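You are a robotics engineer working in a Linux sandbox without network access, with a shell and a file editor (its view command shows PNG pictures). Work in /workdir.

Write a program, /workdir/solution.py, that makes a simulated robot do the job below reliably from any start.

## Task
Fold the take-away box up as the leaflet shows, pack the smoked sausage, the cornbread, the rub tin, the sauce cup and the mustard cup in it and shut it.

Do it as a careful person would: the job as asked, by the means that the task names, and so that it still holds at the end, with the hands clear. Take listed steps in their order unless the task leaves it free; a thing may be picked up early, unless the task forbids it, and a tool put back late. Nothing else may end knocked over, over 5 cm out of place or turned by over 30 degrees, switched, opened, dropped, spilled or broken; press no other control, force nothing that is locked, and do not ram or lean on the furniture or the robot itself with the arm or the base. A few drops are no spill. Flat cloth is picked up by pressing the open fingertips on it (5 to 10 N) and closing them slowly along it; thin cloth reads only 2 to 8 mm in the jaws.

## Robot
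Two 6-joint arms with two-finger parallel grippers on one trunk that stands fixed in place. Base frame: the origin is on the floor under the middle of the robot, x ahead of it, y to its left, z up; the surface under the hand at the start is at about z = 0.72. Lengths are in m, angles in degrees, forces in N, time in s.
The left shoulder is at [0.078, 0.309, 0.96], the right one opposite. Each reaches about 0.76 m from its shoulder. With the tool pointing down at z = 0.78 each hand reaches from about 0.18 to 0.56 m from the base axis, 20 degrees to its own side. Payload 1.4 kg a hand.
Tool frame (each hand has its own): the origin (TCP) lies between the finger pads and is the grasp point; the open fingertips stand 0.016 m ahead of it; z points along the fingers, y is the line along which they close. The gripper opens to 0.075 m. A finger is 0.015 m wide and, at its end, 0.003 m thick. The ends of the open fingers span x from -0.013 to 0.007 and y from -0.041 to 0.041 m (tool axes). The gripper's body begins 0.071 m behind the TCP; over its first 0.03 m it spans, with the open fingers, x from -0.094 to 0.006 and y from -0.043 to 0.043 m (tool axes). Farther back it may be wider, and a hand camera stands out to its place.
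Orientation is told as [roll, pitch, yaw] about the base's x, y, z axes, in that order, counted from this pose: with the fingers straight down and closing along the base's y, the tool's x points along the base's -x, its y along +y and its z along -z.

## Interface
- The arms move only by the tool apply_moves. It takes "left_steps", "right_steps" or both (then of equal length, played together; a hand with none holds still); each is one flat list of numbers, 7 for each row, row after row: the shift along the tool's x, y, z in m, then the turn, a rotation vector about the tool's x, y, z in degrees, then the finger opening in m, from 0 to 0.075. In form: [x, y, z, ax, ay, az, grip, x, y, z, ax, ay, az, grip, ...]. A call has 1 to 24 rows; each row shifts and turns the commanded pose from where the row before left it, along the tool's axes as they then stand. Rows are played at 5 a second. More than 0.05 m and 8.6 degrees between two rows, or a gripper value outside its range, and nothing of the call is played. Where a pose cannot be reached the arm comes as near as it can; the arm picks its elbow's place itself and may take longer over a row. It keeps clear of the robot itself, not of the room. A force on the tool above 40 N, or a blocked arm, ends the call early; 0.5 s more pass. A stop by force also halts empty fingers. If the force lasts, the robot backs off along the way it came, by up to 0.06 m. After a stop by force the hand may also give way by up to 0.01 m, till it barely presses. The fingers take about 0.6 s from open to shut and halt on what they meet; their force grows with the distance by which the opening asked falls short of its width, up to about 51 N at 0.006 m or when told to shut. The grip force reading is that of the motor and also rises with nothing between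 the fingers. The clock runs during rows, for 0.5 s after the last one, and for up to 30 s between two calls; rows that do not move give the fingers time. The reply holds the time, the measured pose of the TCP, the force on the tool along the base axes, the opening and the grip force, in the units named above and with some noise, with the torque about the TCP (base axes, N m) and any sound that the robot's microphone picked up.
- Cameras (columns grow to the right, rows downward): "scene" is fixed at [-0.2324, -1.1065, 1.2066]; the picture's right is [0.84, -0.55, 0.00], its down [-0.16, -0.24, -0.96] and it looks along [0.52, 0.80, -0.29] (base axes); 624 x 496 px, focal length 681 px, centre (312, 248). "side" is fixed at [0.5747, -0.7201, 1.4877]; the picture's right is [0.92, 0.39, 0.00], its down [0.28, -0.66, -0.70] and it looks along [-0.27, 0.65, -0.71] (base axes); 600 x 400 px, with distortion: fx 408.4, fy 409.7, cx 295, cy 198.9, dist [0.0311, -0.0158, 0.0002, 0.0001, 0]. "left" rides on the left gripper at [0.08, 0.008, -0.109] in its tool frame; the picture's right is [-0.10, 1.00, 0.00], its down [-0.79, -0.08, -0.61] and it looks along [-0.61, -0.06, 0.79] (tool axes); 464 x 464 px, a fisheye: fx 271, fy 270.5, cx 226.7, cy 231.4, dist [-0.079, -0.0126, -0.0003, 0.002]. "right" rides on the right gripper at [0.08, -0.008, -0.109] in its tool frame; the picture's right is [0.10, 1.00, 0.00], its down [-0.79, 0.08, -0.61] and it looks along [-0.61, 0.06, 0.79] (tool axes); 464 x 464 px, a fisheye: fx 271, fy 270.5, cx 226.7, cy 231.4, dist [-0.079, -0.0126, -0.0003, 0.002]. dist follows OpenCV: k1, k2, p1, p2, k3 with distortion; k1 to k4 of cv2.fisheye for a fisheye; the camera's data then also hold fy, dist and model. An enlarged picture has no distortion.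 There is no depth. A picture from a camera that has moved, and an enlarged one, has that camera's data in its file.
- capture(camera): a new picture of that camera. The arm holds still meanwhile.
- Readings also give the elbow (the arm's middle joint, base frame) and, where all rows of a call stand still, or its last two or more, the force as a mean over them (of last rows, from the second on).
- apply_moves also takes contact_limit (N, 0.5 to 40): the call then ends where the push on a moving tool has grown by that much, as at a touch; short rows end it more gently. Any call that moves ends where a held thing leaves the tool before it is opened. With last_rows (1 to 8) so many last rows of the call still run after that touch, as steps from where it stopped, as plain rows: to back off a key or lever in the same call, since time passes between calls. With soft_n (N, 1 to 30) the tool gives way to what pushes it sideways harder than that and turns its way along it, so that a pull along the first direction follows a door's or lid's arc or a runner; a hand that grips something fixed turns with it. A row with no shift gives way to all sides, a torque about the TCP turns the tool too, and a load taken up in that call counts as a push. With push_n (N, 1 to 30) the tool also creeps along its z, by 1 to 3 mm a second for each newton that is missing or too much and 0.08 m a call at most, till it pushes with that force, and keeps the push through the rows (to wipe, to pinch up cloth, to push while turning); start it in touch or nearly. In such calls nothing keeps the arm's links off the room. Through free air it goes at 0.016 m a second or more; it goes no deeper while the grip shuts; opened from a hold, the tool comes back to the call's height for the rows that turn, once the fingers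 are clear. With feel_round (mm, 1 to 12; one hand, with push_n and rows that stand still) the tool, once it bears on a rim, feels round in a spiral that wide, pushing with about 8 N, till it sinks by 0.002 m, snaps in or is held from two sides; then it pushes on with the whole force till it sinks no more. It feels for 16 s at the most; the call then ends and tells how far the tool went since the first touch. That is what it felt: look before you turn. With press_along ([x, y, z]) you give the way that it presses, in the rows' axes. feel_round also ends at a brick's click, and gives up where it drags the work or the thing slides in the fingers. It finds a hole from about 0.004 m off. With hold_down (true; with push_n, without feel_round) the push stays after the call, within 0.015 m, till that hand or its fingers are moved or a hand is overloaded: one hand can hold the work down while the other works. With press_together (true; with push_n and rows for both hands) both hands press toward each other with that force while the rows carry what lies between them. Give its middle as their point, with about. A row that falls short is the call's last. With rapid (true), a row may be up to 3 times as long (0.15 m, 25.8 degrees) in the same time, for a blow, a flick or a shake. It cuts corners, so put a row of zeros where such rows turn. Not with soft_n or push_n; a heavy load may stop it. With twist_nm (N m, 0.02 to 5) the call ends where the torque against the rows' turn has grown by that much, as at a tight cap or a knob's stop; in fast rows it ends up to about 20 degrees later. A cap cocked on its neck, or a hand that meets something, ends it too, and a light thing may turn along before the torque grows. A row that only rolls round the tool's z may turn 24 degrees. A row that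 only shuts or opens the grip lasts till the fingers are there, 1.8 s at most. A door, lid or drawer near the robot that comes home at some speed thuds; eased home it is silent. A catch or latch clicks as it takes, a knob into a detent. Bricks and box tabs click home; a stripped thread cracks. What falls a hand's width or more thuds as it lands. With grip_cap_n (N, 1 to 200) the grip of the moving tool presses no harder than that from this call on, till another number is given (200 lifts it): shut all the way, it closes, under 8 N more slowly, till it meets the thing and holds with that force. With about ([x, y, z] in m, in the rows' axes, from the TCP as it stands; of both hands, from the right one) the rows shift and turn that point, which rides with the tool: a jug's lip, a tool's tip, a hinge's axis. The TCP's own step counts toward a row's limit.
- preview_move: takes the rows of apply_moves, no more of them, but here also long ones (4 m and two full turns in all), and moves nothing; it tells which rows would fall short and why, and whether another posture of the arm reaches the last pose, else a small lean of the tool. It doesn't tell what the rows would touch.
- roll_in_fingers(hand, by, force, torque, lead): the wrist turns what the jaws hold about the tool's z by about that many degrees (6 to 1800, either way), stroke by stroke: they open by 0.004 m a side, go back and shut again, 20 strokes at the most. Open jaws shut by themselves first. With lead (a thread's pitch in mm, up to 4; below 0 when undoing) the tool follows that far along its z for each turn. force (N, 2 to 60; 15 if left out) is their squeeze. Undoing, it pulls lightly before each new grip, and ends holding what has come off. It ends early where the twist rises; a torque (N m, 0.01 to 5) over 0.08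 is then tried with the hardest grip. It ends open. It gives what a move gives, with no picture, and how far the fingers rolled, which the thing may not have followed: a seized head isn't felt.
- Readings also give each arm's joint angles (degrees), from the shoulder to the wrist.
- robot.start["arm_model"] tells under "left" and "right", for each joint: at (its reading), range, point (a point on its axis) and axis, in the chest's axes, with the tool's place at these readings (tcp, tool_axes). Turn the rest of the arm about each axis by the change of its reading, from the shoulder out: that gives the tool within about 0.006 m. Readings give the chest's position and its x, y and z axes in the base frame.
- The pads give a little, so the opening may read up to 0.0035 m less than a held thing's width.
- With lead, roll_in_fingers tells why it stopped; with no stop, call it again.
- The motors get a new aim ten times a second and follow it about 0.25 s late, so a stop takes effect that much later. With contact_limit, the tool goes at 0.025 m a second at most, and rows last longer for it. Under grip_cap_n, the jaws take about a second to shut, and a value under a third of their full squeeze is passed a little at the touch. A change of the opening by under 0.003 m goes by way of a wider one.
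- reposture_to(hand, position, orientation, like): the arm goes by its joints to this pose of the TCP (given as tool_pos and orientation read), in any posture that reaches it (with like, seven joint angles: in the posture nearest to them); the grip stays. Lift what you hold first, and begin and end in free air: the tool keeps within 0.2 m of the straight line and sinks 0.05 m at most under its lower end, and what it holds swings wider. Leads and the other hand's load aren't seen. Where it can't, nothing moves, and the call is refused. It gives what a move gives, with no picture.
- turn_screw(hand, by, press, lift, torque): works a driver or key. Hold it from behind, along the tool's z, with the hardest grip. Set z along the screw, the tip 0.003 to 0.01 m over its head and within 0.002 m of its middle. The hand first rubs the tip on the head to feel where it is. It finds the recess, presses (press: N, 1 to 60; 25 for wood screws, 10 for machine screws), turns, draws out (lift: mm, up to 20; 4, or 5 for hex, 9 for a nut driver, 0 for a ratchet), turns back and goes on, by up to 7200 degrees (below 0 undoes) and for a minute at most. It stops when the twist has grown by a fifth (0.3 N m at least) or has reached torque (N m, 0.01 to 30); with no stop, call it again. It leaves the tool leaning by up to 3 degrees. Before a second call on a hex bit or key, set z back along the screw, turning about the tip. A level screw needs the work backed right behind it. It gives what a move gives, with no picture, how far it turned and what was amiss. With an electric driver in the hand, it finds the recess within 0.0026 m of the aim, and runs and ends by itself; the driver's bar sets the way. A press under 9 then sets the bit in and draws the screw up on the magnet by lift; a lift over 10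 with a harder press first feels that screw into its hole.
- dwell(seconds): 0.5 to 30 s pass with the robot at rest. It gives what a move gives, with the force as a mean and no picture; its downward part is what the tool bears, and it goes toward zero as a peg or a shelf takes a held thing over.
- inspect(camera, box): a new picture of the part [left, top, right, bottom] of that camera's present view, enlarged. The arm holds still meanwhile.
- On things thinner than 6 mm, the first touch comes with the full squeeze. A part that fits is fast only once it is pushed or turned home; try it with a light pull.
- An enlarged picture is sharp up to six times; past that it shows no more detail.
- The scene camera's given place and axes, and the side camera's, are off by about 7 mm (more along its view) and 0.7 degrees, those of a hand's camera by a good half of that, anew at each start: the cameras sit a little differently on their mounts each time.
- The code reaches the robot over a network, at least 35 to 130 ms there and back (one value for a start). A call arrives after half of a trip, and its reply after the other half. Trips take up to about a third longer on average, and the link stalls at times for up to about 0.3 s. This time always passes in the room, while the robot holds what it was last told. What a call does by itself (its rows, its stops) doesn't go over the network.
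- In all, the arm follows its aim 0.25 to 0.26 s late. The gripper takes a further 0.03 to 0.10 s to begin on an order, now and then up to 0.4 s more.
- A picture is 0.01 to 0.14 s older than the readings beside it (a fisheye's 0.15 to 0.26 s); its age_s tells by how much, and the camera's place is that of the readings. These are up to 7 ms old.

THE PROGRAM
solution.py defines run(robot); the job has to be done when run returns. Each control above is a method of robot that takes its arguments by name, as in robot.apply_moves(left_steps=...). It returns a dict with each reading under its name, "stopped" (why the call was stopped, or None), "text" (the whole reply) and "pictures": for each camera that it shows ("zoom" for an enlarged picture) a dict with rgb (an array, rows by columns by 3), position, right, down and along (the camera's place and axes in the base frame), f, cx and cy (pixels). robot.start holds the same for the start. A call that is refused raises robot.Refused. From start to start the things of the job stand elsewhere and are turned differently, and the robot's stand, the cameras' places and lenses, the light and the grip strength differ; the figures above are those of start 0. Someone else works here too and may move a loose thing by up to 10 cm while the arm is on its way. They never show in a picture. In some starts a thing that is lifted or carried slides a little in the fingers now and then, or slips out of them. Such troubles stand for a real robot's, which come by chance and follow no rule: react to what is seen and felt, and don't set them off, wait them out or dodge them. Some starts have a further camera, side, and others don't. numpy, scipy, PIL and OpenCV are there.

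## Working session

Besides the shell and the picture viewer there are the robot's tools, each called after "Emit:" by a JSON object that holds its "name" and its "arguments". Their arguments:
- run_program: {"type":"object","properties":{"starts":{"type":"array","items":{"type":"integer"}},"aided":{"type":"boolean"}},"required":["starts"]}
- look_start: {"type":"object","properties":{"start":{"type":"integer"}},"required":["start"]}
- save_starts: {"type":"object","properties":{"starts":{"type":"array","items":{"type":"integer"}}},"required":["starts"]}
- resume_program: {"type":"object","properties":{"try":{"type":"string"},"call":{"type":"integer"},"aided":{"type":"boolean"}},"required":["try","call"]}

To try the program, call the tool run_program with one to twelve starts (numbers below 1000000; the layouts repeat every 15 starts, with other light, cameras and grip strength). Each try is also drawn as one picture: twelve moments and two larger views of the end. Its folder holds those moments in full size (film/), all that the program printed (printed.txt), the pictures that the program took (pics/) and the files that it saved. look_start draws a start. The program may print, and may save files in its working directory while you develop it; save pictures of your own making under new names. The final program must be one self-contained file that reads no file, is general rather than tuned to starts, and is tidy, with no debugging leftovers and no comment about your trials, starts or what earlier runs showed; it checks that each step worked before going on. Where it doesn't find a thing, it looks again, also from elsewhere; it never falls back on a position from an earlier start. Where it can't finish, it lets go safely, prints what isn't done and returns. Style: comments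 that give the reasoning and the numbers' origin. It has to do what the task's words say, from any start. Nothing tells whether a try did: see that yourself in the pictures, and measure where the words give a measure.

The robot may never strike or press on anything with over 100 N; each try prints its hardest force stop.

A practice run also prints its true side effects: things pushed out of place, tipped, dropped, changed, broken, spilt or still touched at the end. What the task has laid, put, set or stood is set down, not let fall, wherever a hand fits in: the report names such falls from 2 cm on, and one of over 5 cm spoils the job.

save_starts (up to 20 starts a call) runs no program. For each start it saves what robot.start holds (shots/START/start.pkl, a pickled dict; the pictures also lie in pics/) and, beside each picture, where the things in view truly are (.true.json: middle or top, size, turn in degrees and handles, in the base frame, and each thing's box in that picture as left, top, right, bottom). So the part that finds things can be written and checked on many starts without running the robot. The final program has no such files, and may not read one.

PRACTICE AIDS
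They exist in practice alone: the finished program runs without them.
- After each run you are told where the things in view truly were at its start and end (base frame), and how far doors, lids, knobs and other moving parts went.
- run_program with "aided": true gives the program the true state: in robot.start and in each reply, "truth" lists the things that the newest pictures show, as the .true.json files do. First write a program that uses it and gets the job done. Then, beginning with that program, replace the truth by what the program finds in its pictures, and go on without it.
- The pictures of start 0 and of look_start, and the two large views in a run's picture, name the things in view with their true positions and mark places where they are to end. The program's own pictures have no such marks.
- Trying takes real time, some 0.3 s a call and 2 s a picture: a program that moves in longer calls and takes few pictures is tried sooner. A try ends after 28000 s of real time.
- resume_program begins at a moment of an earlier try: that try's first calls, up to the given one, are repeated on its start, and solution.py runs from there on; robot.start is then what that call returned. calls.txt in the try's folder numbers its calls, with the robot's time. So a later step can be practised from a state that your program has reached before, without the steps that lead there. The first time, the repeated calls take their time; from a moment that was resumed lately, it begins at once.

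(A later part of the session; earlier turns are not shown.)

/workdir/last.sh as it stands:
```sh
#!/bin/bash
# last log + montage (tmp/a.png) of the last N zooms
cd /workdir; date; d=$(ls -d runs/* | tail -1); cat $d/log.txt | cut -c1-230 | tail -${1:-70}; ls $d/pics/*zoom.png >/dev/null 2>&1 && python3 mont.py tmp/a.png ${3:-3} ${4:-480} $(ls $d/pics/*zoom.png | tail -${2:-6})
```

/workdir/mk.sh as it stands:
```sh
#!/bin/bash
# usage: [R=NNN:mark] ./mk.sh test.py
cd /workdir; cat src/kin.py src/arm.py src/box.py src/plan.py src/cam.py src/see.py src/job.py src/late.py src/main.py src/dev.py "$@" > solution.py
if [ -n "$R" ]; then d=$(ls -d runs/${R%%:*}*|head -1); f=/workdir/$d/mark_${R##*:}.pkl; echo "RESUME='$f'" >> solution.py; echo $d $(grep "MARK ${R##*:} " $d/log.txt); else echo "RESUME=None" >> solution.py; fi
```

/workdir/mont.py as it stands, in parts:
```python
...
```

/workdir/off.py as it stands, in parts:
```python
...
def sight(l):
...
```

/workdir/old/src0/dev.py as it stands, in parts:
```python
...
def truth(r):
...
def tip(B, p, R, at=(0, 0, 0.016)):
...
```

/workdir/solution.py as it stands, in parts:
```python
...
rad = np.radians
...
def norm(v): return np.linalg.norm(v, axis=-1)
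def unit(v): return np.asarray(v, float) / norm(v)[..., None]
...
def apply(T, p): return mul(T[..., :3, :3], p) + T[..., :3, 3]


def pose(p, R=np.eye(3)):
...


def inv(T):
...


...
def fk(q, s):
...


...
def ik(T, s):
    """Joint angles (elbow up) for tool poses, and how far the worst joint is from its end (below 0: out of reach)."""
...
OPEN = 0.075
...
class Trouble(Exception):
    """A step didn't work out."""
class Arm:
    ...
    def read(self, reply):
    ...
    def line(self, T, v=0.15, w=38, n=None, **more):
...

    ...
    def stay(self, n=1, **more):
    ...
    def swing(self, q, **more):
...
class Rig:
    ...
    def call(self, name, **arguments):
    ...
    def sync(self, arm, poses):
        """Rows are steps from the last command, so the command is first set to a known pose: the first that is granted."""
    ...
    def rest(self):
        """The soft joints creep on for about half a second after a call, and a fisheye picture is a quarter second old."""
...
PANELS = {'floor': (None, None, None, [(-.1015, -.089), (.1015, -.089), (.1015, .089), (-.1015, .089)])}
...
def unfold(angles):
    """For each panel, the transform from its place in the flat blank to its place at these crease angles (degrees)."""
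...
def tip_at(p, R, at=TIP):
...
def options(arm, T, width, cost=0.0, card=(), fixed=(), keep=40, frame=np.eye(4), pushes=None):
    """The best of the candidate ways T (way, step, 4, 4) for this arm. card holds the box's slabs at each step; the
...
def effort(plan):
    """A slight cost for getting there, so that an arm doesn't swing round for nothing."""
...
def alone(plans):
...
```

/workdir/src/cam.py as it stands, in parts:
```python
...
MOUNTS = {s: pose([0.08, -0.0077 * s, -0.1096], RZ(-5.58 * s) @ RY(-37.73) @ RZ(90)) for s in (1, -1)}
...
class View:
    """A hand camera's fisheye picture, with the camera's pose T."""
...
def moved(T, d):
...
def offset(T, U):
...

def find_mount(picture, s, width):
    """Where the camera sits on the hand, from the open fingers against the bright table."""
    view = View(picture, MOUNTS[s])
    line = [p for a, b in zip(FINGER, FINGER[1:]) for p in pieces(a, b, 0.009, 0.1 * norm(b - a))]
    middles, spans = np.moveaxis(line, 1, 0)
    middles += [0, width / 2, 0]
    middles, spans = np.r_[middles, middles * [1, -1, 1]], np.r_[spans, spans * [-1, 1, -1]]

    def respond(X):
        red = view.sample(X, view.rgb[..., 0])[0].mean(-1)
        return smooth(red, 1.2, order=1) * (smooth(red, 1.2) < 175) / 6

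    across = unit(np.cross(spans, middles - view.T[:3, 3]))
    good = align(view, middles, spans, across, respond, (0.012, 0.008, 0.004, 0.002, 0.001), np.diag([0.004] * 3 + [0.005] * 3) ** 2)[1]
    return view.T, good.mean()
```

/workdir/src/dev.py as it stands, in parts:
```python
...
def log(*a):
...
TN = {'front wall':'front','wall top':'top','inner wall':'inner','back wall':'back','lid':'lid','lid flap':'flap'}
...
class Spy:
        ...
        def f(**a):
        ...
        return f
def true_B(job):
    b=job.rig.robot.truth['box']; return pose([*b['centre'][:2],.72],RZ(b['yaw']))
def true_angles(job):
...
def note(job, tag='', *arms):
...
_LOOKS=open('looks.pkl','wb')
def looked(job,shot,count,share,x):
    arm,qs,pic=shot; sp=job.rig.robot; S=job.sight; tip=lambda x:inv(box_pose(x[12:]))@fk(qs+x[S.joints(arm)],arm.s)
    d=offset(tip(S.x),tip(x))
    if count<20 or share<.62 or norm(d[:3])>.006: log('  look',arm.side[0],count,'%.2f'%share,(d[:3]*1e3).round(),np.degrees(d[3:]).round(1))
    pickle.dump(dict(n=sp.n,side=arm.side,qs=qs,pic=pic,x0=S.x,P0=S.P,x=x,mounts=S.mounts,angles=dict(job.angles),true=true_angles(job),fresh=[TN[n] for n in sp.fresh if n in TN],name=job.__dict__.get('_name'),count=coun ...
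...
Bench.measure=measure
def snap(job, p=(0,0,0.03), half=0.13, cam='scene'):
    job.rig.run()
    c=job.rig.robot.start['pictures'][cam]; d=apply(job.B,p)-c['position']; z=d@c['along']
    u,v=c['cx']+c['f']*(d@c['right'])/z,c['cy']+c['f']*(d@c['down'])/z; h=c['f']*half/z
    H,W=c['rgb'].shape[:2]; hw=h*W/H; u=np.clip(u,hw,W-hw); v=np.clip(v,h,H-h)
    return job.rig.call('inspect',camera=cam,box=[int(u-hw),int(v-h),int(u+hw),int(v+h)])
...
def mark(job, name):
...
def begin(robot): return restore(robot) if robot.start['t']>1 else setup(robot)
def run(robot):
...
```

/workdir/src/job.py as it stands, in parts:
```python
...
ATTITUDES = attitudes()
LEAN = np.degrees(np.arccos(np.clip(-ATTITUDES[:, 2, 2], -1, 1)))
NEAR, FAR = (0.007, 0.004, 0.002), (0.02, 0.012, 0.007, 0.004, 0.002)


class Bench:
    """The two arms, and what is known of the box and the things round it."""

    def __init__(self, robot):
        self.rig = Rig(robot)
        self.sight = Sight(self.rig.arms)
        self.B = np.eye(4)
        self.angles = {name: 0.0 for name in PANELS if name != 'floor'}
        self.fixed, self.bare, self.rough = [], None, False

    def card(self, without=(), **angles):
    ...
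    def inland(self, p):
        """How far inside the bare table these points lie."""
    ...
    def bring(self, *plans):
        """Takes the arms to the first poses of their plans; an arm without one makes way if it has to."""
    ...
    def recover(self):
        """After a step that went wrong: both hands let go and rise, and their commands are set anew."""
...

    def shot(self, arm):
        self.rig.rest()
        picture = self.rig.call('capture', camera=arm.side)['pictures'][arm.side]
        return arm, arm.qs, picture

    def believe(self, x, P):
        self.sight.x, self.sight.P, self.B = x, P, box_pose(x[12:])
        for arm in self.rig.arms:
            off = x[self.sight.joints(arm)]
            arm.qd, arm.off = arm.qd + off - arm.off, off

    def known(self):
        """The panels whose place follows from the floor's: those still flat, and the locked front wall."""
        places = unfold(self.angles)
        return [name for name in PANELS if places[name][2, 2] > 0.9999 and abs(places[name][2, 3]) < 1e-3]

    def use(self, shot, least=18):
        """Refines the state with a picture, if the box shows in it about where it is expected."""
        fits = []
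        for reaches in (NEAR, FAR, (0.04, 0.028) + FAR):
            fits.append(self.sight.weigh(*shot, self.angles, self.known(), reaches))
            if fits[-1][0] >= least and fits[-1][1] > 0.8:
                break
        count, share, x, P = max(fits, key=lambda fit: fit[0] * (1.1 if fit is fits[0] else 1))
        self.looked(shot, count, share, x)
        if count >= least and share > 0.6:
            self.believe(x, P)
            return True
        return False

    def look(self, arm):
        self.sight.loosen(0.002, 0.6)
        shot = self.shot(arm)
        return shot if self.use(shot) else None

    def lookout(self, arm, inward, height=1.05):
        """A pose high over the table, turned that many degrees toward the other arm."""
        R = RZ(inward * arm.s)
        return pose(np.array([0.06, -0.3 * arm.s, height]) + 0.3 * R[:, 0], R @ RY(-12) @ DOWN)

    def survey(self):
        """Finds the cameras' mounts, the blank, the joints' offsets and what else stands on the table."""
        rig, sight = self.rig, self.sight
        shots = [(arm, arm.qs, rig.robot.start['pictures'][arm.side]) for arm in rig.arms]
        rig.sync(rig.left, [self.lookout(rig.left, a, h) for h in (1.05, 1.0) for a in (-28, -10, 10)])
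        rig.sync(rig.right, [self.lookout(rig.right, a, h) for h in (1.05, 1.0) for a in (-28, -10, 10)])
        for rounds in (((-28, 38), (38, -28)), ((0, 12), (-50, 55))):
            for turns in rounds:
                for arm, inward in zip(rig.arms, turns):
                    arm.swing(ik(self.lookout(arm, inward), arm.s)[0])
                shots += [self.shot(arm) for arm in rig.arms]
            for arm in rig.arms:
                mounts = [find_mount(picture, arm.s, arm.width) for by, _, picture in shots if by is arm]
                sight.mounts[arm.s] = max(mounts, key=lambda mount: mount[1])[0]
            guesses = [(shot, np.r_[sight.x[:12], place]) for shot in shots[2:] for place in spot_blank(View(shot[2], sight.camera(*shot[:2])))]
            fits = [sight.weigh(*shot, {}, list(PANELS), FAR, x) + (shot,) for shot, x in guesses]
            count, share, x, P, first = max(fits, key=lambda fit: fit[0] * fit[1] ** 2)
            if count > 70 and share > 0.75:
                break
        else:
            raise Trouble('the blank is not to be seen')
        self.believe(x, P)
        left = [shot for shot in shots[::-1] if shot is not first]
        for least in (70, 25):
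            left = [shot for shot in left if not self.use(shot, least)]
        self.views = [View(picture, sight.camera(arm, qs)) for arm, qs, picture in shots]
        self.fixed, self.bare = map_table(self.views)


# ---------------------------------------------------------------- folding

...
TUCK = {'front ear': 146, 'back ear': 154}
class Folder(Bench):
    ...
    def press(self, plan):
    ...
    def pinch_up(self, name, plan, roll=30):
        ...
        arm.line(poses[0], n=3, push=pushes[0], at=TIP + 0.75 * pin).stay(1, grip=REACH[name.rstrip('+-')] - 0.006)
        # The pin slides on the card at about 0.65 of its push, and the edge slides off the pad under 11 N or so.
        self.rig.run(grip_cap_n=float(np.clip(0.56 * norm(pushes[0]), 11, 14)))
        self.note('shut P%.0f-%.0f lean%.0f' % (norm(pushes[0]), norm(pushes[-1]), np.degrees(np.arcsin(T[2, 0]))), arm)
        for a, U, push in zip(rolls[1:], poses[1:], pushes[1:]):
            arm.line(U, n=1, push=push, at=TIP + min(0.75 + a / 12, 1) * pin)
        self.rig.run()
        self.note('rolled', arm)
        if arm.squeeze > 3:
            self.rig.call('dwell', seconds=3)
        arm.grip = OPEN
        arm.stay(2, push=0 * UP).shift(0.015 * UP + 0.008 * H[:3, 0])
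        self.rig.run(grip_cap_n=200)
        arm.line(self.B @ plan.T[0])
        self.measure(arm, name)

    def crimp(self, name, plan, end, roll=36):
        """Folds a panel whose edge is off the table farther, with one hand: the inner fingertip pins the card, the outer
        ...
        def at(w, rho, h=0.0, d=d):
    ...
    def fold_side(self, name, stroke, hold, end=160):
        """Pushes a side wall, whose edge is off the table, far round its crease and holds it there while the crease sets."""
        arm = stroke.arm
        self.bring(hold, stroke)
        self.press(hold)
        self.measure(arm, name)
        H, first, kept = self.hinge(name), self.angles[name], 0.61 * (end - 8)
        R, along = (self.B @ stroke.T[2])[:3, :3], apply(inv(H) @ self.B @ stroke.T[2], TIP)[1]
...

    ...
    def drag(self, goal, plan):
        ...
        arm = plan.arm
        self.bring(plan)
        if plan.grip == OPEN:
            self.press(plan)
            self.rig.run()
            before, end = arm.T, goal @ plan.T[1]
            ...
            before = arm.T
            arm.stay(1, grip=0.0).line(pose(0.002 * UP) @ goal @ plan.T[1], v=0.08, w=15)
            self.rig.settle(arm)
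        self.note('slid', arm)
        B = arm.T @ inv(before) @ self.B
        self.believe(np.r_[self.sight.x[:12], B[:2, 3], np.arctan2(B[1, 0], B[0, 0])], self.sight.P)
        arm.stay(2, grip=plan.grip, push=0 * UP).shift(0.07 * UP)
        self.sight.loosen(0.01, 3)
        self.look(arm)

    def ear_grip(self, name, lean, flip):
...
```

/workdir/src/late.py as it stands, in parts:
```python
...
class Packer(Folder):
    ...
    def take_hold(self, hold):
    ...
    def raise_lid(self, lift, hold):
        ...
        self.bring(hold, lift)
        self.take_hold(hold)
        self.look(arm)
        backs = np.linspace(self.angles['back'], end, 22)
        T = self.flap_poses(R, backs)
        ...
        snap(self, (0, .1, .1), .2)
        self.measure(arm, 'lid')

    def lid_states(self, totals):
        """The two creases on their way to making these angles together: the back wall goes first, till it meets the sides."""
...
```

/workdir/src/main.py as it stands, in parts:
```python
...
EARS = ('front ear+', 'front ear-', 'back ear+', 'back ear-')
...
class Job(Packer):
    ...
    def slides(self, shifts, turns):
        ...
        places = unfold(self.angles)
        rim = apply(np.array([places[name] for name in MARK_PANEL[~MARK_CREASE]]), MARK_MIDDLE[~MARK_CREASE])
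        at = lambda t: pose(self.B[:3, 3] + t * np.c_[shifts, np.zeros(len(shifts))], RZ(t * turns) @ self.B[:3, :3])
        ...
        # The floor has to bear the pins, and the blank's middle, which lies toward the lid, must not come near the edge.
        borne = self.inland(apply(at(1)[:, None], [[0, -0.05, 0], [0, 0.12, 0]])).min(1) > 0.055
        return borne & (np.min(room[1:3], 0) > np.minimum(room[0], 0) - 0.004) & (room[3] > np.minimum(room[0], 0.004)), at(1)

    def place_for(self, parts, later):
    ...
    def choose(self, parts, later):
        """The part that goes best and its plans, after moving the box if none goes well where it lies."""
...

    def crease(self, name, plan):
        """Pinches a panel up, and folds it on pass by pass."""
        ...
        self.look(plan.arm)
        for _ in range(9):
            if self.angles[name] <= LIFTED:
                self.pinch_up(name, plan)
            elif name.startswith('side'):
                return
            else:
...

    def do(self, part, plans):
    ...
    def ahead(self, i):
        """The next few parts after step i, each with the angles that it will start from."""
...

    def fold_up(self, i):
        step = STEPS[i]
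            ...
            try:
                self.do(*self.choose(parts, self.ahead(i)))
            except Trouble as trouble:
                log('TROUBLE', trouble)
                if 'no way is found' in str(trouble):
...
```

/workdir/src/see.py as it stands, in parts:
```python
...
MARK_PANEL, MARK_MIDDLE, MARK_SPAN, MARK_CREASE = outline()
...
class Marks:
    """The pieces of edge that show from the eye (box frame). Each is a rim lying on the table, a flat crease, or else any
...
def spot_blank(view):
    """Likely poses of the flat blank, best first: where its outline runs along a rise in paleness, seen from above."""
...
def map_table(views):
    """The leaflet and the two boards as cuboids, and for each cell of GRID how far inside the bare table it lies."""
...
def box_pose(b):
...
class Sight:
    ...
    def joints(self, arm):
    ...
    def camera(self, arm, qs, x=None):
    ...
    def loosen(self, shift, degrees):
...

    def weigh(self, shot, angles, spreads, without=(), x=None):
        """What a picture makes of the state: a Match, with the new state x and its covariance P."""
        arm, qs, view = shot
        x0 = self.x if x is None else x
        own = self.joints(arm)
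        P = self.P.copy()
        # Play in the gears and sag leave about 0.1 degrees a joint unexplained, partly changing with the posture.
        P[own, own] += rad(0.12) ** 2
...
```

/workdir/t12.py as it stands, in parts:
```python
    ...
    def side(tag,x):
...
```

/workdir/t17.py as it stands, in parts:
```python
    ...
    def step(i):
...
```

```bash
cd /workdir && python3 - <<'EOF'
import re
s=open('src/see.py').read()
s=s.replace('''    def weigh(self, shot, angles, spreads, without=(), x=None):
        """What a picture makes of the state: a Match, with the new state x and its covariance P."""
        arm, qs, view = shot
        x0 = self.x if x is None else x
        own = self.joints(arm)
        P = self.P.copy()
''','''    def weigh(self, shot, angles, spreads, without=(), place=None):
        """What a picture makes of the state: a Match, with the new state x and its covariance P. With a place, the box is
        sought near that one instead of where it was."""
        arm, qs, view = shot
        x0, P, own = self.x, self.P.copy(), self.joints(arm)
        if place is not None:
            x0 = np.r_[x0[:12], place]
            P[12:, 12:] += np.diag([0.01, 0.01, rad(4)]) ** 2
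''')
open('src/see.py','w').write(s)

s=open('src/job.py').read()
s=s.replace("NEAR, FAR = (0.007, 0.004, 0.002), (0.02, 0.012, 0.007, 0.004, 0.002)\n",
"""# The angles at which a crease may be found; the others go from 0 to 100.
SPAN = {'side': (0, 125), 'front ear': (-48, 100), 'back ear': (-48, 100), 'wing': (0, 115), 'back': (0, 92), 'lid': (-12, 92)}
""")
a=s.index("    def shot(self, arm):"); b=s.index("    def lookout(")
s=s[:a]+'''    def shot(self, arm):
        self.rig.rest()
        return arm, arm.qs, View(self.rig.call('capture', camera=arm.side)['pictures'][arm.side], None)

    def believe(self, x, P):
        self.sight.x, self.sight.P, self.B = x, P, box_pose(x[12:])
        for arm in self.rig.arms:
            off = x[self.sight.joints(arm)]
            arm.qd, arm.off = arm.qd + off - arm.off, off

    def adopt(self, match):
        self.believe(match.x, match.P)
        self.angles = {name: angle * (abs(angle) > 3) for name, angle in match.angles.items()}

    def fit(self, shot, without=(), place=None, **guess):
        """Creases that have been folded creep and get knocked, so their angles are fitted along with the box's pose."""
        angles = {**self.angles, **guess}
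        spreads = {name: 7 if name in guess else 2 * bool(angle) for name, angle in angles.items()}
        if angles['back']:
            spreads['lid'] = max(spreads['lid'], 4)
        return self.sight.weigh(shot, angles, spreads, without, place)

    def locate(self, shot, without=(), reaches=(0.02, 0.045, 0.07)):
        """The best match of the box in a picture, sought farther and farther from where it was. A true one mostly scores
        over 25 with four marks in five found; a false one seldom reaches 10."""
        best, rng = self.fit(shot, without), np.random.default_rng(0)
        for reach in reaches:
            if best.score > 20 and best.share > 0.7:
                break
            places = self.sight.x[12:] + rng.normal(size=(int(reach ** 2 * 1e4) + 3, 3)) * [reach, reach, 4 * reach]
            found = max((self.fit(shot, without, place) for place in places), key=lambda match: match.score)
            if found.score > max(best.score + 5, SURE):
                best = found
        return best

    def look(self, arm):
        """Sets the box's pose right for this hand, in the middle of a step."""
        self.sight.loosen(0.002, 0.6)
        before, match = self.B, self.locate(self.shot(arm), reaches=(0.02, 0.045))
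        if match.score > SURE:
            self.adopt(match)
        if match.score < -3 or norm(self.B[:3, 3] - before[:3, 3]) > 0.025:
            raise Trouble('the box is not where it was')

    def vantage(self, name, eyes):
        """Points a hand at a panel from where it shows well, and from another side than the earlier eyes. Returns the arm."""
        target = apply(self.B @ unfold(self.angles)[name], [*np.mean(PANELS[name][3], 0), 0])
        T, plans = np.concatenate([tip_at(target, ATTITUDES[LEAN < 40][::5], [0, 0, d]) for d in (0.15, 0.2)]), []
        for arm in self.rig.arms:
            ways = unit(apply(T, MOUNTS[arm.s][:3, 3]) - target)
            alike = np.max([np.clip(ways @ unit(eye - target), 0, 1) ** 6 for eye in eyes] + [0 * ways[:, 0]], 0)
            for plan in options(arm, T[:, None], OPEN, 4 * alike + 0.5 * (np.arange(len(T)) >= len(T) / 2), [self.card()], self.fixed, 10):
                marks = Marks(apply(inv(self.B) @ plan.T[0], MOUNTS[arm.s][:3, 3]), self.angles)
                plan.cost += 2 - 0.2 * min((marks.panel == name).sum(), 10) + 2 * effort(plan)
                plans.append(plan)
        if not plans:
            raise Trouble('no hand gets to look at the ' + name)
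        plan = alone(plans)[1]
        self.bring(plan)
        return plan.arm

    def measure(self, arm, name, unsure=()):
        """Finds the box, and the angle that a crease has kept by trying it all over its span. Where the arm's picture
        leaves that open, or no arm is given, a hand goes to look from elsewhere."""
        low, high = SPAN.get(name.rstrip('+-'), (0, 100))
        grid, eyes, found = np.arange(low, high + 1.0), [], False
        belief = 1.5 * np.exp(-((grid - self.angles.get(name, 0)) / 15) ** 2)
        for _ in range(4):
            arm = self.vantage(name, eyes) if eyes or not arm else arm
            self.sight.loosen(0.002, 0.6)
            shot = self.shot(arm)
            eyes.append(self.sight.camera(*shot[:2])[:3, 3])
            match = self.locate(shot, [name, *unsure])
            if match.score < SURE:
                continue
            found = True
            if name == 'floor':
                return self.adopt(match)
            self.believe(match.x, self.sight.P)
            fits = [self.fit(shot, unsure, **{name: angle}) for angle in grid[::12]]
            scores = np.max([f.score - 0.5 * (grid - f.angles[name]) ** 2 / (f.spreads[name] ** 2 + 7) for f in fits], 0)
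            belief += np.maximum(scores, scores.max() - 12)
            angle = grid[belief.argmax()]
            self.adopt(min(fits, key=lambda f: abs(f.angles[name] - angle) - f.score / 2))
            self.angles[name] = angle * (abs(angle) > 3)
            if belief.max() - belief[np.abs(grid - angle) > 9].max() > 3:
                return
        if not found:
            raise Trouble('the box is not to be seen')

'''+s[b:]
a=s.index("        shots = [(arm, arm.qs, rig.robot.start"); b=s.index("# ---------------------------------------------------------------- folding")
s=s[:a]+'''        shots = [(arm, arm.qs, View(rig.robot.start['pictures'][arm.side], None)) for arm in rig.arms]
        for arm in rig.arms:
            rig.sync(arm, [self.lookout(arm, a, h) for h in (1.05, 1.0) for a in (-28, -10, 10)])
        for rounds in (((-28, 38), (38, -28)), ((0, 12), (-50, 55))):
            for turns in rounds:
                for arm, inward in zip(rig.arms, turns):
                    arm.swing(ik(self.lookout(arm, inward), arm.s)[0])
                shots += [self.shot(arm) for arm in rig.arms]
            for arm in rig.arms:
                mounts = [find_mount(view, arm.s, arm.width) for by, _, view in shots if by is arm]
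                sight.mounts[arm.s] = max(mounts, key=lambda mount: mount[1])[0]
            fits = [(self.fit(shot, place=place), shot) for shot in shots[2:] for place in spot_blank(self.posed(shot))]
            match, first = max(fits, key=lambda fit: fit[0].score)
            if match.score > 30:
                break
        if match.score < SURE:
            raise Trouble('the blank is not to be seen')
        self.adopt(match)
        for shot in shots[::-1]:
            match = self.fit(shot)
            if shot is not first and match.score > SURE:
                self.adopt(match)
        self.views = [self.posed(shot) for shot in shots]
        self.fixed, self.bare = map_table(self.views)

    def posed(self, shot):
        arm, qs, view = shot
        view.T = self.sight.camera(arm, qs)
        return view


'''+s[b:]
s=s.replace("\n\nclass Bench:","SURE = 12\n\n\nclass Bench:",1).replace("(-12, 92)}\n\nSURE","(-12, 92)}\nSURE")
# looks in the middle of steps
s=s.replace("        self.press(hold)\n        self.measure(arm, name)\n","        self.press(hold)\n        self.look(arm)\n")
s=s.replace("        self.press(hold)\n        self.measure(arm, 'inner')\n","        self.press(hold)\n        self.look(arm)\n")
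s=s.replace("""        self.measure(arm, name)
        self.measure(hold.arm, name)
""","""        ears = [ear + name[-1] for ear in TUCK]
        self.measure(arm, name, ears)
        for ear in ears:
            self.measure(arm, ear, [other for other in ears if other != ear])
""")
s=s.replace("""        self.sight.loosen(0.01, 3)
        self.look(arm)
""","""        self.sight.loosen(0.01, 3)
        self.measure(arm, 'floor')
""")
s=s.replace("""        if arm.squeeze > 3:
            self.rig.call('dwell', seconds=3)
""","""        if arm.squeeze > 3:
            self.rig.call('dwell', seconds=3)
            self.angles[name] = 17
""")
s=s.replace("""        self.rig.run(grip_cap_n=200)
        self.measure(arm, name)

    def sweep""","""        self.rig.run(grip_cap_n=200)
        self.angles[name] = first + 15
        self.measure(arm, name)

    def sweep""")
open('src/job.py','w').write(s)

s=open('src/cam.py').read()
s=s.replace('''def find_mount(picture, s, width):
    """Where the camera sits on the hand, from the open fingers against the bright table."""
    view = View(picture, MOUNTS[s])
''','''def find_mount(view, s, width):
    """Where the camera sits on the hand, from the open fingers against the bright table."""
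    view.T = MOUNTS[s]
''')
open('src/cam.py','w').write(s)

s=open('src/late.py').read()
s=s.replace("""        arm.stay(1, grip=0.0)
        for U in T[1:]:
            arm.line(U, n=1)
        self.rig.run()
""","""        arm.stay(1, grip=0.0)
        self.rig.run()
        if not 0.001 < arm.width < 0.007:
            raise Trouble('the %s hand has missed the flap' % arm.side)
        for U in T[1:]:
            arm.line(U, n=1)
        self.rig.run()
""")
s=s.replace("        self.measure(arm, 'lid')\n\n    def lid_states","        self.measure(arm, 'back')\n\n    def lid_states")
s=s.replace("        self.take_hold(hold)\n        self.measure(arm, 'lid')\n","        self.take_hold(hold)\n        self.look(arm)\n")
open('src/late.py','w').write(s)

s=open('src/main.py').read()
s=s.replace("MARK_PANEL[~MARK_CREASE]]), MARK_MIDDLE[~MARK_CREASE])","MARK_PANEL[MARK_CREASE == '']]), MARK_MIDDLE[MARK_CREASE == ''])")
s=s.replace("""        borne = self.inland(apply(at(1)[:, None], [[0, -0.05, 0], [0, 0.12, 0]])).min(1) > 0.055
""","""        borne = self.inland(apply(at(1)[:, None], [[0, -0.05, 0], [0, 0.12, 0]])).min(1) > 0.055
        borne &= self.inland(apply(at(1)[:, None], [[x, y, 0] for x in (-0.09, 0.09) for y in (-0.08, 0.08)])).min(1) > 0
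""")
s=s.replace("""        self.bring(plan)
        self.look(plan.arm)
        for _ in range(9):
""","""        for _ in range(9):
            if not self.hovers(plan):
                self.bring(plan)
                self.look(plan.arm)
""")
s=s.replace("""    def crease(self, name, plan):""","""    def hovers(self, plan):
        return norm(offset(plan.arm.aim, self.B @ plan.T[0]) / np.repeat([0.03, 0.15], 3)) < 1

    def crease(self, name, plan):""")
s=s.replace("""            try:
                self.do(*self.choose(parts, self.ahead(i)))
""","""            part = None
            try:
                part, plans = self.choose(parts, self.ahead(i))
                self.do(part, plans)
""")
s=s.replace("""                for arm in self.rig.arms:
                    self.measure(arm, 'floor')
""","""                self.review(part)
""")
s=s.replace("""    def fold_up(self, i):""","""    def review(self, part):
        \"\"\"Finds the box again, and what has become of the creases that work on this part may have moved.\"\"\"
        names = {'edge': ['inner'], 'front': ['front', 'top', 'inner'], 'raise': ['back'], 'shut': ['back', 'lid'], None: ['floor']}.get(part, [part])
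        if part in EARS:
            names.insert(0, PANELS[part][0])
        for i, name in enumerate(names):
            self.measure(None, name, names[i + 1:])

    def fold_up(self, i):""")
open('src/main.py','w').write(s)

s=open('src/dev.py').read()
a=s.index("def looked(job"); b=s.index("def snap(")
s=s[:a]+'''_shot=Bench.shot
def shot(job,arm):
    r=_shot(job,arm); sp=job.rig.robot; S=job.sight; job._shots=job.__dict__.get('_shots',0)+1
    pickle.dump(dict(n=sp.n,side=arm.side,qs=r[1],pic=sp.last['pictures'][arm.side],x0=S.x,P0=S.P,mounts=S.mounts,angles=dict(job.angles),true=true_angles(job),fresh=[TN[n] for n in sp.fresh if n in TN],truth=sp.truth,width=arm.width),_LOOKS); _LOOKS.flush()
    return r
Bench.shot=shot
_locate=Bench.locate
def locate(job,shot,*a,**k):
    m=_locate(job,shot,*a,**k); arm,qs,_=shot; S=job.sight; tip=lambda x:inv(box_pose(x[12:]))@fk(qs+x[S.joints(arm)],arm.s); d=offset(tip(S.x),tip(m.x))
    if m.score<20 or norm(d[:3])>.008: log('  look',job.rig.robot.n,arm.side[0],'s%.0f n%d %.2f'%(m.score,m.count,m.share),(d[:3]*1e3).round(),np.degrees(d[3:]).round(1))
    return m
Bench.locate=locate
_measure=Bench.measure
def measure(job,arm,name,unsure=()):
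    n=job.__dict__.get('_shots',0); _measure(job,arm,name,unsure); sp=job.rig.robot; t={TN[k]:v['now'] for k,v in sp.fresh.items() if k in TN}
    job.note('measure %s %.0f (%d views)'%(name,job.angles.get(name,0),job._shots-n)+''.join(' !%s %.0f/%.0f'%(k,job.angles[k],v) for k,v in t.items() if abs(v-job.angles[k])>5 and k not in unsure))
Bench.measure=measure
'''+s[b:]
s=s.replace("def true_B(job):\n    b=job.rig.robot.truth['box'];","def true_B(job):\n    b=job.rig.robot.truth['box'];")
open('src/dev.py','w').write(s)
EOF
cat > t21.py <<'EOF'
def main(robot):
    job,rig,L,R=begin(robot); st=job.__dict__.get('stage',0)
    def once(part):
        for _ in range(2):
            try: job.do(*job.choose([part],[('shut',{**job.angles,'back':42})]*(part=='raise'))); snap(job,half=.2); job.note(part); return
            except Trouble as e: log('TROUBLE',e); job.recover(); job.review(part)
    if st==6: job.measure(None,'floor')
    steps=[0]*6+[lambda:once('raise'),lambda:once('shut')]
    for i in range(st,len(steps)):
        steps[i]()
        job.stage=i+1; mark(job,'s%d'%(i+1))
EOF
R=065_start20:s6 ./mk.sh t21.py; python3 -m pyflakes solution.py 2>/dev/null | head; python3 -c "exec(open('solution.py').read())"; grep -n "SURE =" -B3 -A3 solution.py
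```

```text
runs/065_start20 MARK s6 609
859-LEAN = np.degrees(np.arccos(np.clip(-ATTITUDES[:, 2, 2], -1, 1)))
860-# The angles at which a crease may be found; the others go from 0 to 100.
861-SPAN = {'side': (0, 125), 'front ear': (-48, 100), 'back ear': (-48, 100), 'wing': (0, 115), 'back': (0, 92), 'lid': (-12, 92)}
862:SURE = 12
863-
864-
865-class Bench:
```

Emit:
{"name": "resume_program", "arguments": {"try": "runs/065_start20", "call": 609, "aided": true}}

```text
start 20: the program ran to its end; ended at 1467 s after 168 calls; force stops 1, the hardest at 40 N; side effects: sampler flap is still touched; picture: runs/067_start20/film.png
truly, at the start (base frame, m): take-away box middle [0.45, -0.016, 0.721], turned -175.0 degrees; smoked sausage middle [0.361, 0.318, 0.739], turned 168.0 degrees; take-away box inside top [0.45, -0.018, 0.723], turned -175.0 degrees; cornbread middle [0.479, 0.293, 0.741], turned 78.0 degrees; rub tin middle [0.501, -0.447, 0.739], turned -97.0 degrees; sauce cup middle [0.332, -0.426, 0.742], turned -97.0 degrees; mustard cup middle [0.416, -0.437, 0.742], turned -97.0 degrees; take-away box right lid wing middle [0.352, -0.255, 0.721], turned to 0.0 degrees (shut 90.0, open 0.0); take-away box right back ear middle [0.332, -0.142, 0.721], turned to 0.0 degrees (shut 90.0, open 0.0); take-away box right front ear middle [0.313, 0.087, 0.721], turned to -0.0 degrees (shut 90.0, open 0.0); take-away box lid middle [0.469, -0.242, 0.721], turned to 0.0 degrees (shut 90.0, open 0.0); take-away box back wall middle [0.46, -0.132, 0.721], turned to -0.0 degrees (shut 90.0, open 0.0); take-away box right side middle [0.322, -0.027, 0.721], turned to 0.0 degrees (shut 90.0, open 0.0); take-away box lid flap middle [0.478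, -0.347, 0.721], turned to 0.0 degrees (shut 90.0, open 0.0); take-away box front wall middle [0.44, 0.099, 0.721], turned to -0.0 degrees (shut 90.0, open 0.0); take-away box wall top middle [0.438, 0.129, 0.721], turned to -0.0 degrees (shut 90.0, open 0.0)
truly, at the end (base frame, m): take-away box middle [0.294, 0.183, 0.727], turned -160.0 degrees; smoked sausage middle [0.361, 0.32, 0.739], turned 166.0 degrees; take-away box inside top [0.295, 0.182, 0.728], turned -160.0 degrees; cornbread middle [0.479, 0.293, 0.741], turned 78.0 degrees; rub tin middle [0.501, -0.447, 0.739], turned -97.0 degrees; sauce cup middle [0.332, -0.426, 0.742], turned -97.0 degrees; mustard cup middle [0.416, -0.437, 0.742], turned -97.0 degrees; take-away box lid flap middle [0.381, -0.053, 0.873], turned to 41.4 degrees (shut 90.0, open 0.0); take-away box lid middle [0.362, -0.002, 0.787], turned to 46.8 degrees (shut 90.0, open 0.0); take-away box left lid wing middle [0.445, 0.043, 0.803], turned to 101.1 degrees (shut 90.0, open 0.0); take-away box right lid wing middle [0.269, -0.022, 0.803], turned to 96.7 degrees (shut 90.0, open 0.0); take-away box back wall middle [0.334, 0.075, 0.723], turned to 5.6 degrees (shut 90.0, open 0.0); take-away box left back ear middle [0.393, 0.126, 0.749], turned to 89.6 degrees (shut 90.0, open 0.0); take-away box right back ear middle [0.257, 0.078, 0.748], turned to 92.0 degrees (shut 90.0, open 0.0); sauce board middle [0.416, -0.437, 0.724], turned -97.0 degrees; take-away box left side middle [0.391, 0.217, 0.753], turned to 88.7 degrees (shut 90.0, open 0.0)
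truly, parts that move: take-away box right lid wing turns from 90 (shut) to 0 (open) degrees: 0 at the start, 0 to 114.3 on the way, 96.7 at the end; take-away box right back ear turns from 90 (shut) to 0 (open) degrees: 0 at the start, 0 to 146.2 on the way, 92 at the end; take-away box right front ear turns from 90 (shut) to 0 (open) degrees: -0 at the start, -0 to 89.6 on the way, 89.6 at the end; take-away box lid turns from 90 (shut) to 0 (open) degrees: 0 at the start, -0.7 to 124 on the way, 46.8 at the end; take-away box back wall turns from 90 (shut) to 0 (open) degrees: -0 at the start, -1.8 to 90.5 on the way, 5.6 at the end; take-away box right side turns from 90 (shut) to 0 (open) degrees: 0 at the start, 0 to 91.5 on the way, 91.4 at the end; take-away box lid flap turns from 90 (shut) to 0 (open) degrees: 0 at the start, 0 to 88.7 on the way, 41.4 at the end; take-away box front wall turns from 90 (shut) to 0 (open) degrees: -0 at the start, -0 to 89.6 on the way, 89.5 at the end
```

```bash
cd /workdir && ./last.sh 70 12 4 400
```

```text
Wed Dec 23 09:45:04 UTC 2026
  look 612 l s22 n70 0.71 [-3.  9.  0.] [ 0.1 -0.  -2.2]
612 t1164 measure floor 0 (1 views) |  
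PLAN raise 86.9 ['l', 'r']
PLACE 1.9 [0.366 0.015] -145.0
  look 616 r s19 n43 0.86 [-6. -2.  3.] [-0.3  0.5 -0.1]
622 t1190 slid r 109,178,35 e 1,2,-1 F -1,1,1 w2 g51 | back=-2 | dB 49,95 51 z10 t0
625 t1193 measure floor 0 (1 views) | back=-0 
633 t1204 slid r 154,78,37 e 0,0,0 F -0,1,-2 w2 g51 |  | dB 72,21 34 z5 t0
636 t1208 measure floor 0 (1 views) |  
PLAN raise 0.9 ['r', 'l']
644 t1220 hold l -100,9,32 e 3,-1,-2 F 1,2,8 w2 g51 | side-=89  z2 t1
652 t1231 raised r -1,85,234 e -1,5,-1 F -0,2,-1 w2 g51 l -98,9,31 e 5,-1,-3 F 2,-0,12 w2 g51 | flap=53 lid=12 | dB 2,-3 -1
658 t1245 measure back 31 (1 views) | flap=57 lid=-1 
659 t1245 raise |  
MARK s7 659
PLAN shut 1.9 ['r', 'l']
667 t1254 hold l -97,-47,33 e 5,-2,-2 F -3,4,5 w2 g51 |  | dB 1,-2 -1
671 t1261 115 r -2,43,183/-3,-32,180 e -3,9,6 F 4,2,0 w75 g0 | flap=31 lid=21 backE-=90 
675 t1268 153 r -2,-25,125/-2,-97,106 e -2,4,8 F 2,3,2 w75 g0 | lid=41 flap=51 back=90 | dB -3,-57 -3
677 t1271 156 r 6,5,143/9,-37,124 e 7,34,28 F -2,-0,13 w46 g49 | lid=59 flap=62 back=62 backE-=88  z4 t2
679 t1273 168 r -1,-1,145/4,-36,121 e 1,39,56 F -3,3,18 w43 g30 | flap=65 wing+=98 wing-=105 back=64 backE+=101 backE-=96 | dB 1,-3 1
681 t1275 171 r -3,15,126/-5,-56,102 e -4,59,39 F -1,2,15 w75 g0 | lid=71 flap=81 wing+=99 wing-=104 back=48 backE+=103 | dB 2,-5 1
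STOP stopped in row 8 (right hand): the force on the tool passed its limit at 40 N (the readings are from after the stop); the commanded pose is now the measured one [('right', array([  0.8,   6. ,   3.2,  -6.6, -13.4,   3.1]), np
TROUBLE a move fell short: stopped in row 8 (right hand): the force on the tool passed its limit at 40 N (the readings are from after the stop); the commanded pose is now the measured one
  look 688 r s-2 n4 0.31 [-0.  0.  0.] [ 0.  0. -0.]
  look 692 l s-16 n14 0.24 [-8.  2.  1.] [0.2 0.2 0.8]
  look 695 r s-5 n2 0.12 [ 0. -7.  0.] [-0.  0.  0.]
  look 698 r s13 n26 0.87 [-19.  93.  -1.] [ 0.  -0.1  4.7]
698 t1306 measure back 53 (4 views) !flap 53/38 !back 53/20 | flap=38 wing+=97 wing-=101 lid=67 backE-=90 backE+=92 back=20 side-=90 | dB 4,-24 -3
  look 702 l s11 n33 0.63 [-3.  2.  1.] [ 0.2  0.1 -0.3]
  look 706 r s13 n25 0.64 [-0. -4. -0.] [-0.  -0.1  0.1]
709 t1332 measure lid 57 (3 views) !flap 55/40 !lid 57/75 !back 46/26 | flap=40 lid=75 back=26 
PLAN shut 31.0 ['r', 'l']
PLACE 1.6 [ 0.362 -0.018] -153.0
718 t1355 slid l -95,124,39 e -2,2,2 F -0,1,1 w2 g51 | side-=89 back=21 | dB 9,115 -3 z2 t1
721 t1358 measure floor 0 (1 views) !front 76/90 !flap 55/40 !lid 51/65 | lid=65 
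PLAN shut 1.2 ['r', 'l']
728 t1366 hold l -104,-45,34 e -0,-0,-1 F -3,2,6 w2 g51 |  | dB -2,0 0 z3 t2
  look 730 r s17 n57 0.64 [7. 4. 2.] [ 0.   0.2 -0.7]
733 t1375 115 r 1,74,170/0,-1,167 e 1,11,1 F 3,3,-1 w75 g0 | lid=78 backE-=96  z3 t2
737 t1383 153 r -1,-16,132/-1,-88,110 e -1,13,13 F 2,3,4 w75 g0 | lid=79 flap=63 backE+=97 back=34 backE-=94 | dB -8,-107 -1
739 t1385 156 r -1,-25,115/-0,-62,103 e -1,6,3 F -2,-3,4 w40 g16 | lid=92 flap=83 backE+=93 back=12 backE-=92 | dB 1,-35 0
741 t1387 168 r 0,-42,98/1,-78,81 e 0,-3,13 F 1,-1,7 w40 g16 | lid=114 wing+=106 backE+=136 back=-0 wing-=106 backE-=132 
743 t1389 171 r 2,-17,97/1,-90,82 e 2,26,14 F -1,0,10 w75 g0 | lid=104 flap=89 wing+=103 backE+=103 wing-=105 backE-=100 | dB 4,7 1
745 t1392 182 r 4,-9,93/3,-84,86 e 3,35,34 F 1,-1,31 w75 g0 | lid=98 wing+=97 backE+=92 wing-=101 backE-=90 
748 t1401 eased r -5,-35,148/-4,-110,152 e -5,9,-5 F -1,0,-1 w75 g0 | flap=45 lid=76 back=22 | dB 7,-22 5
  look 750 r s-26 n4 0.08 [ 3.  1. -1.] [ 0.  -0.2  0.2]
  look 754 l s-8 n7 0.18 [-6. -4. -0.] [-0.1  0.1 -0. ]
  look 757 r s-28 n2 0.04 [-6. -2.  0.] [ 0.   0.2 -0.2]
  look 761 r s-31 n2 0.04 [-6.  9. -1.] [ 0.1 -0.1 -0.1]
TROUBLE the box is not to be seen
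  look 767 r s-8 n3 0.11 [-4.  3.  0.] [ 0.   0.  -0.1]
  look 770 r s-11 n4 0.14 [-6. -6.  0.] [0.  0.1 1.1]
  look 773 r s-10 n4 0.14 [-8.  1.  1.] [ 0.   0.1 -0.2]
  look 777 l s-8 n6 0.17 [-4.  3.  0.] [0.  0.  1.9]
tion.py", line 2033, in once
    except Trouble as e: log('TROUBLE',e); job.recover(); job.review(part)
                                                          ~~~~~~~~~~^^^^^^
  File "solution.py", line 1918, in review
    self.measure(None, name, names[i + 1:])
    ~~~~~~~~~~~~^^^^^^^^^^^^^^^^^^^^^^^^^^^
  File "solution.py", line 1995, in measure
    n=job.__dict__.get('_shots',0); _measure(job,arm,name,unsure); sp=job.rig.robot; t={TN[k]:v['now'] for k,v in sp.fresh.items() if k in TN}
                                    ~~~~~~~~^^^^^^^^^^^^^^^^^^^^^
  File "solution.py", line 1033, in measure
    raise Trouble('the box is not to be seen')
<run_path>.Trouble: the box is not to be seen
```

View /workdir/tmp/a.png

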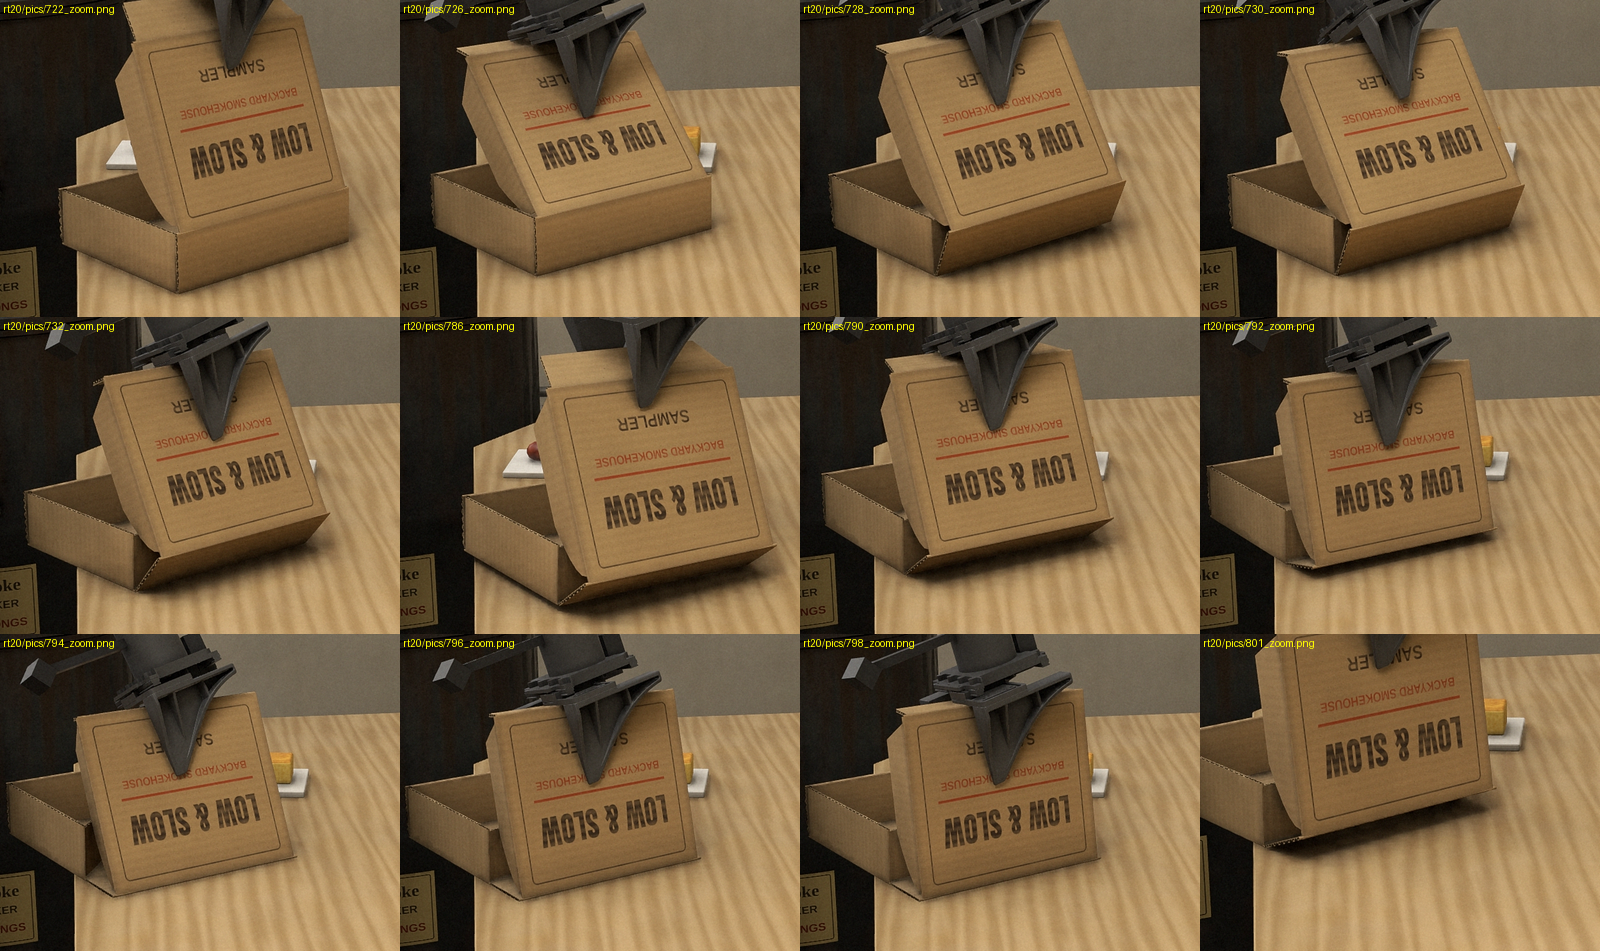

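```bash
cd /workdir; ls runs/067_start20/pics | wc -l; ls runs/067_start20/pics | grep zoom | grep png | tail -16 | tr '\n' ' '
```

```text
90
703_zoom.png 707_zoom.png 710_zoom.png 722_zoom.png 726_zoom.png 728_zoom.png 730_zoom.png 732_zoom.png 786_zoom.png 790_zoom.png 792_zoom.png 794_zoom.png 796_zoom.png 798_zoom.png 801_zoom.png 
```

```bash
cd /workdir && grep MARK runs/066_start20/log.txt | tr '\n' ' '; cat > t21.py <<'EOF'
def main(robot):
    job,rig,L,R=begin(robot); st=job.__dict__.get('stage',0)
    def once(part):
        job.do(*job.choose([part],[('shut',{**job.angles,'back':42})]*(part=='raise'))); snap(job,half=.2); job.note(part)
    if st==12: job.angles.update(back=0,lid=0); job.measure(None,'floor')
    steps=[0]*12+[lambda:once('raise'),lambda:once('shut')]
    for i in range(st,len(steps)):
        steps[i]()
        job.stage=i+1; mark(job,'s%d'%(i+1))
EOF
R=066_start20:s12 ./mk.sh t21.py
```

```text
MARK s7 655 MARK s8 670 MARK s9 685 MARK s10 701 MARK s11 716 MARK s12 731 MARK s13 764 runs/066_start20 MARK s12 731
```

Emit:
{"name": "resume_program", "arguments": {"try": "runs/066_start20", "call": 731, "aided": true}}

```text
start 20: the program ran to its end; ended at 1381 s after 17 calls; force stops 0; side effects: sampler flap is still touched; sampler left side is still touched; picture: runs/068_start20/film.png
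truly, at the start (base frame, m): take-away box middle [0.45, -0.016, 0.721], turned -175.0 degrees; smoked sausage middle [0.361, 0.318, 0.739], turned 168.0 degrees; take-away box inside top [0.45, -0.018, 0.723], turned -175.0 degrees; cornbread middle [0.479, 0.293, 0.741], turned 78.0 degrees; rub tin middle [0.501, -0.447, 0.739], turned -97.0 degrees; sauce cup middle [0.332, -0.426, 0.742], turned -97.0 degrees; mustard cup middle [0.416, -0.437, 0.742], turned -97.0 degrees; take-away box right lid wing middle [0.352, -0.255, 0.721], turned to 0.0 degrees (shut 90.0, open 0.0); take-away box right back ear middle [0.332, -0.142, 0.721], turned to 0.0 degrees (shut 90.0, open 0.0); take-away box right front ear middle [0.313, 0.087, 0.721], turned to -0.0 degrees (shut 90.0, open 0.0); take-away box lid middle [0.469, -0.242, 0.721], turned to 0.0 degrees (shut 90.0, open 0.0); take-away box back wall middle [0.46, -0.132, 0.721], turned to -0.0 degrees (shut 90.0, open 0.0); take-away box right side middle [0.322, -0.027, 0.721], turned to 0.0 degrees (shut 90.0, open 0.0); take-away box lid flap middle [0.478, -0.347, 0.721], turned to 0.0 degrees (shut 90.0, open 0.0); take-away box front wall middle [0.44, 0.099, 0.721], turned to -0.0 degrees (shut 90.0, open 0.0); take-away box wall top middle [0.438, 0.129, 0.721], turned to -0.0 degrees (shut 90.0, open 0.0)
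truly, at the end (base frame, m): take-away box middle [0.374, 0.036, 0.721], turned -147.0 degrees; smoked sausage middle [0.377, 0.084, 0.734], turned -149.0 degrees; take-away box inside top [0.375, 0.034, 0.723], turned -147.0 degrees; cornbread middle [0.309, 0.042, 0.736], turned 29.0 degrees; rub tin middle [0.398, 0.011, 0.734], turned -91.0 degrees; sauce cup middle [0.357, -0.02, 0.737], turned -90.0 degrees; mustard cup middle [0.452, 0.043, 0.737], turned -89.0 degrees; take-away box lid flap middle [0.42, -0.036, 0.955], turned to 53.3 degrees (shut 90.0, open 0.0); take-away box left side middle [0.46, 0.09, 0.748], turned to 90.2 degrees (shut 90.0, open 0.0); take-away box left back ear middle [0.481, 0.002, 0.748], turned to 89.1 degrees (shut 90.0, open 0.0); take-away box lid middle [0.429, -0.05, 0.857], turned to 11.8 degrees (shut 90.0, open 0.0); take-away box left lid wing middle [0.496, 0.017, 0.861], turned to 101.2 degrees (shut 90.0, open 0.0); take-away box inner wall middle [0.33, 0.105, 0.75], turned to 98.5 degrees (shut 90.0, open 0.0); take-away box wall top middle [0.328, 0.108, 0.775], turned to 80.6 degrees (shut 90.0, open 0.0); take-away box right lid wing middle [0.338, -0.083, 0.861], turned to 96.5 degrees (shut 90.0, open 0.0); take-away box front wall middle [0.326, 0.111, 0.748], turned to 89.5 degrees (shut 90.0, open 0.0)
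truly, parts that move: take-away box right lid wing turns from 90 (shut) to 0 (open) degrees: 0 at the start, 0 to 96.6 on the way, 96.5 at the end; take-away box right back ear turns from 90 (shut) to 0 (open) degrees: 0 at the start, 0 to 91 on the way, 90.9 at the end; take-away box right front ear turns from 90 (shut) to 0 (open) degrees: -0 at the start, -0 to -0 on the way, -0 at the end; take-away box lid turns from 90 (shut) to 0 (open) degrees: 0 at the start, -0.2 to 11.8 on the way, 11.8 at the end; take-away box back wall turns from 90 (shut) to 0 (open) degrees: -0 at the start, -1.7 to 0.2 on the way, 0 at the end; take-away box right side turns from 90 (shut) to 0 (open) degrees: 0 at the start, 0 to 91.3 on the way, 90.5 at the end; take-away box lid flap turns from 90 (shut) to 0 (open) degrees: 0 at the start, 0 to 62.5 on the way, 53.3 at the end; take-away box front wall turns from 90 (shut) to 0 (open) degrees: -0 at the start, -0 to 89.6 on the way, 89.5 at the end
```

```bash
cd /workdir && ./last.sh 40 8 4 400 | cut -c1-220
```

```text
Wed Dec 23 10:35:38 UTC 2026
735 t1360 measure floor 0 (1 views) |  
PLAN raise 1.0 ['r', 'l']
741 t1370 hold l -100,11,32 e 2,1,-2 F -0,-2,10 w2 g51 | side-=90 
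rt],[('shut',{**job.angles,'back':42})]*(part=='raise'))); snap(job,half=.2); job.note(part)
    ~~~~~~^^^^^^^^^^^^^^^^^^^^^^^^^^^^^^^^^^^^^^^^^^^^^^^^^^^^^^^^^^^^^^^^^^^^^^^^^
  File "solution.py", line 1897, in do
    self.raise_lid(*plans)
    ~~~~~~~~~~~~~~^^^^^^^^
  File "solution.py", line 1625, in raise_lid
    self.rig.run()
    ~~~~~~~~~~~~^^
  File "solution.py", line 256, in run
    raise Trouble('a move fell short: %s' % (reply['stopped'] or [l for l in reply['text'].split('\n') if 'reach' in l][0]))
<run_path>.Trouble: a move fell short: right hand out of reach, approached as far as the arm can: row 21 (row 21: the arm would meet the other arm; short by 0.005 m and 1.0 degrees)
```

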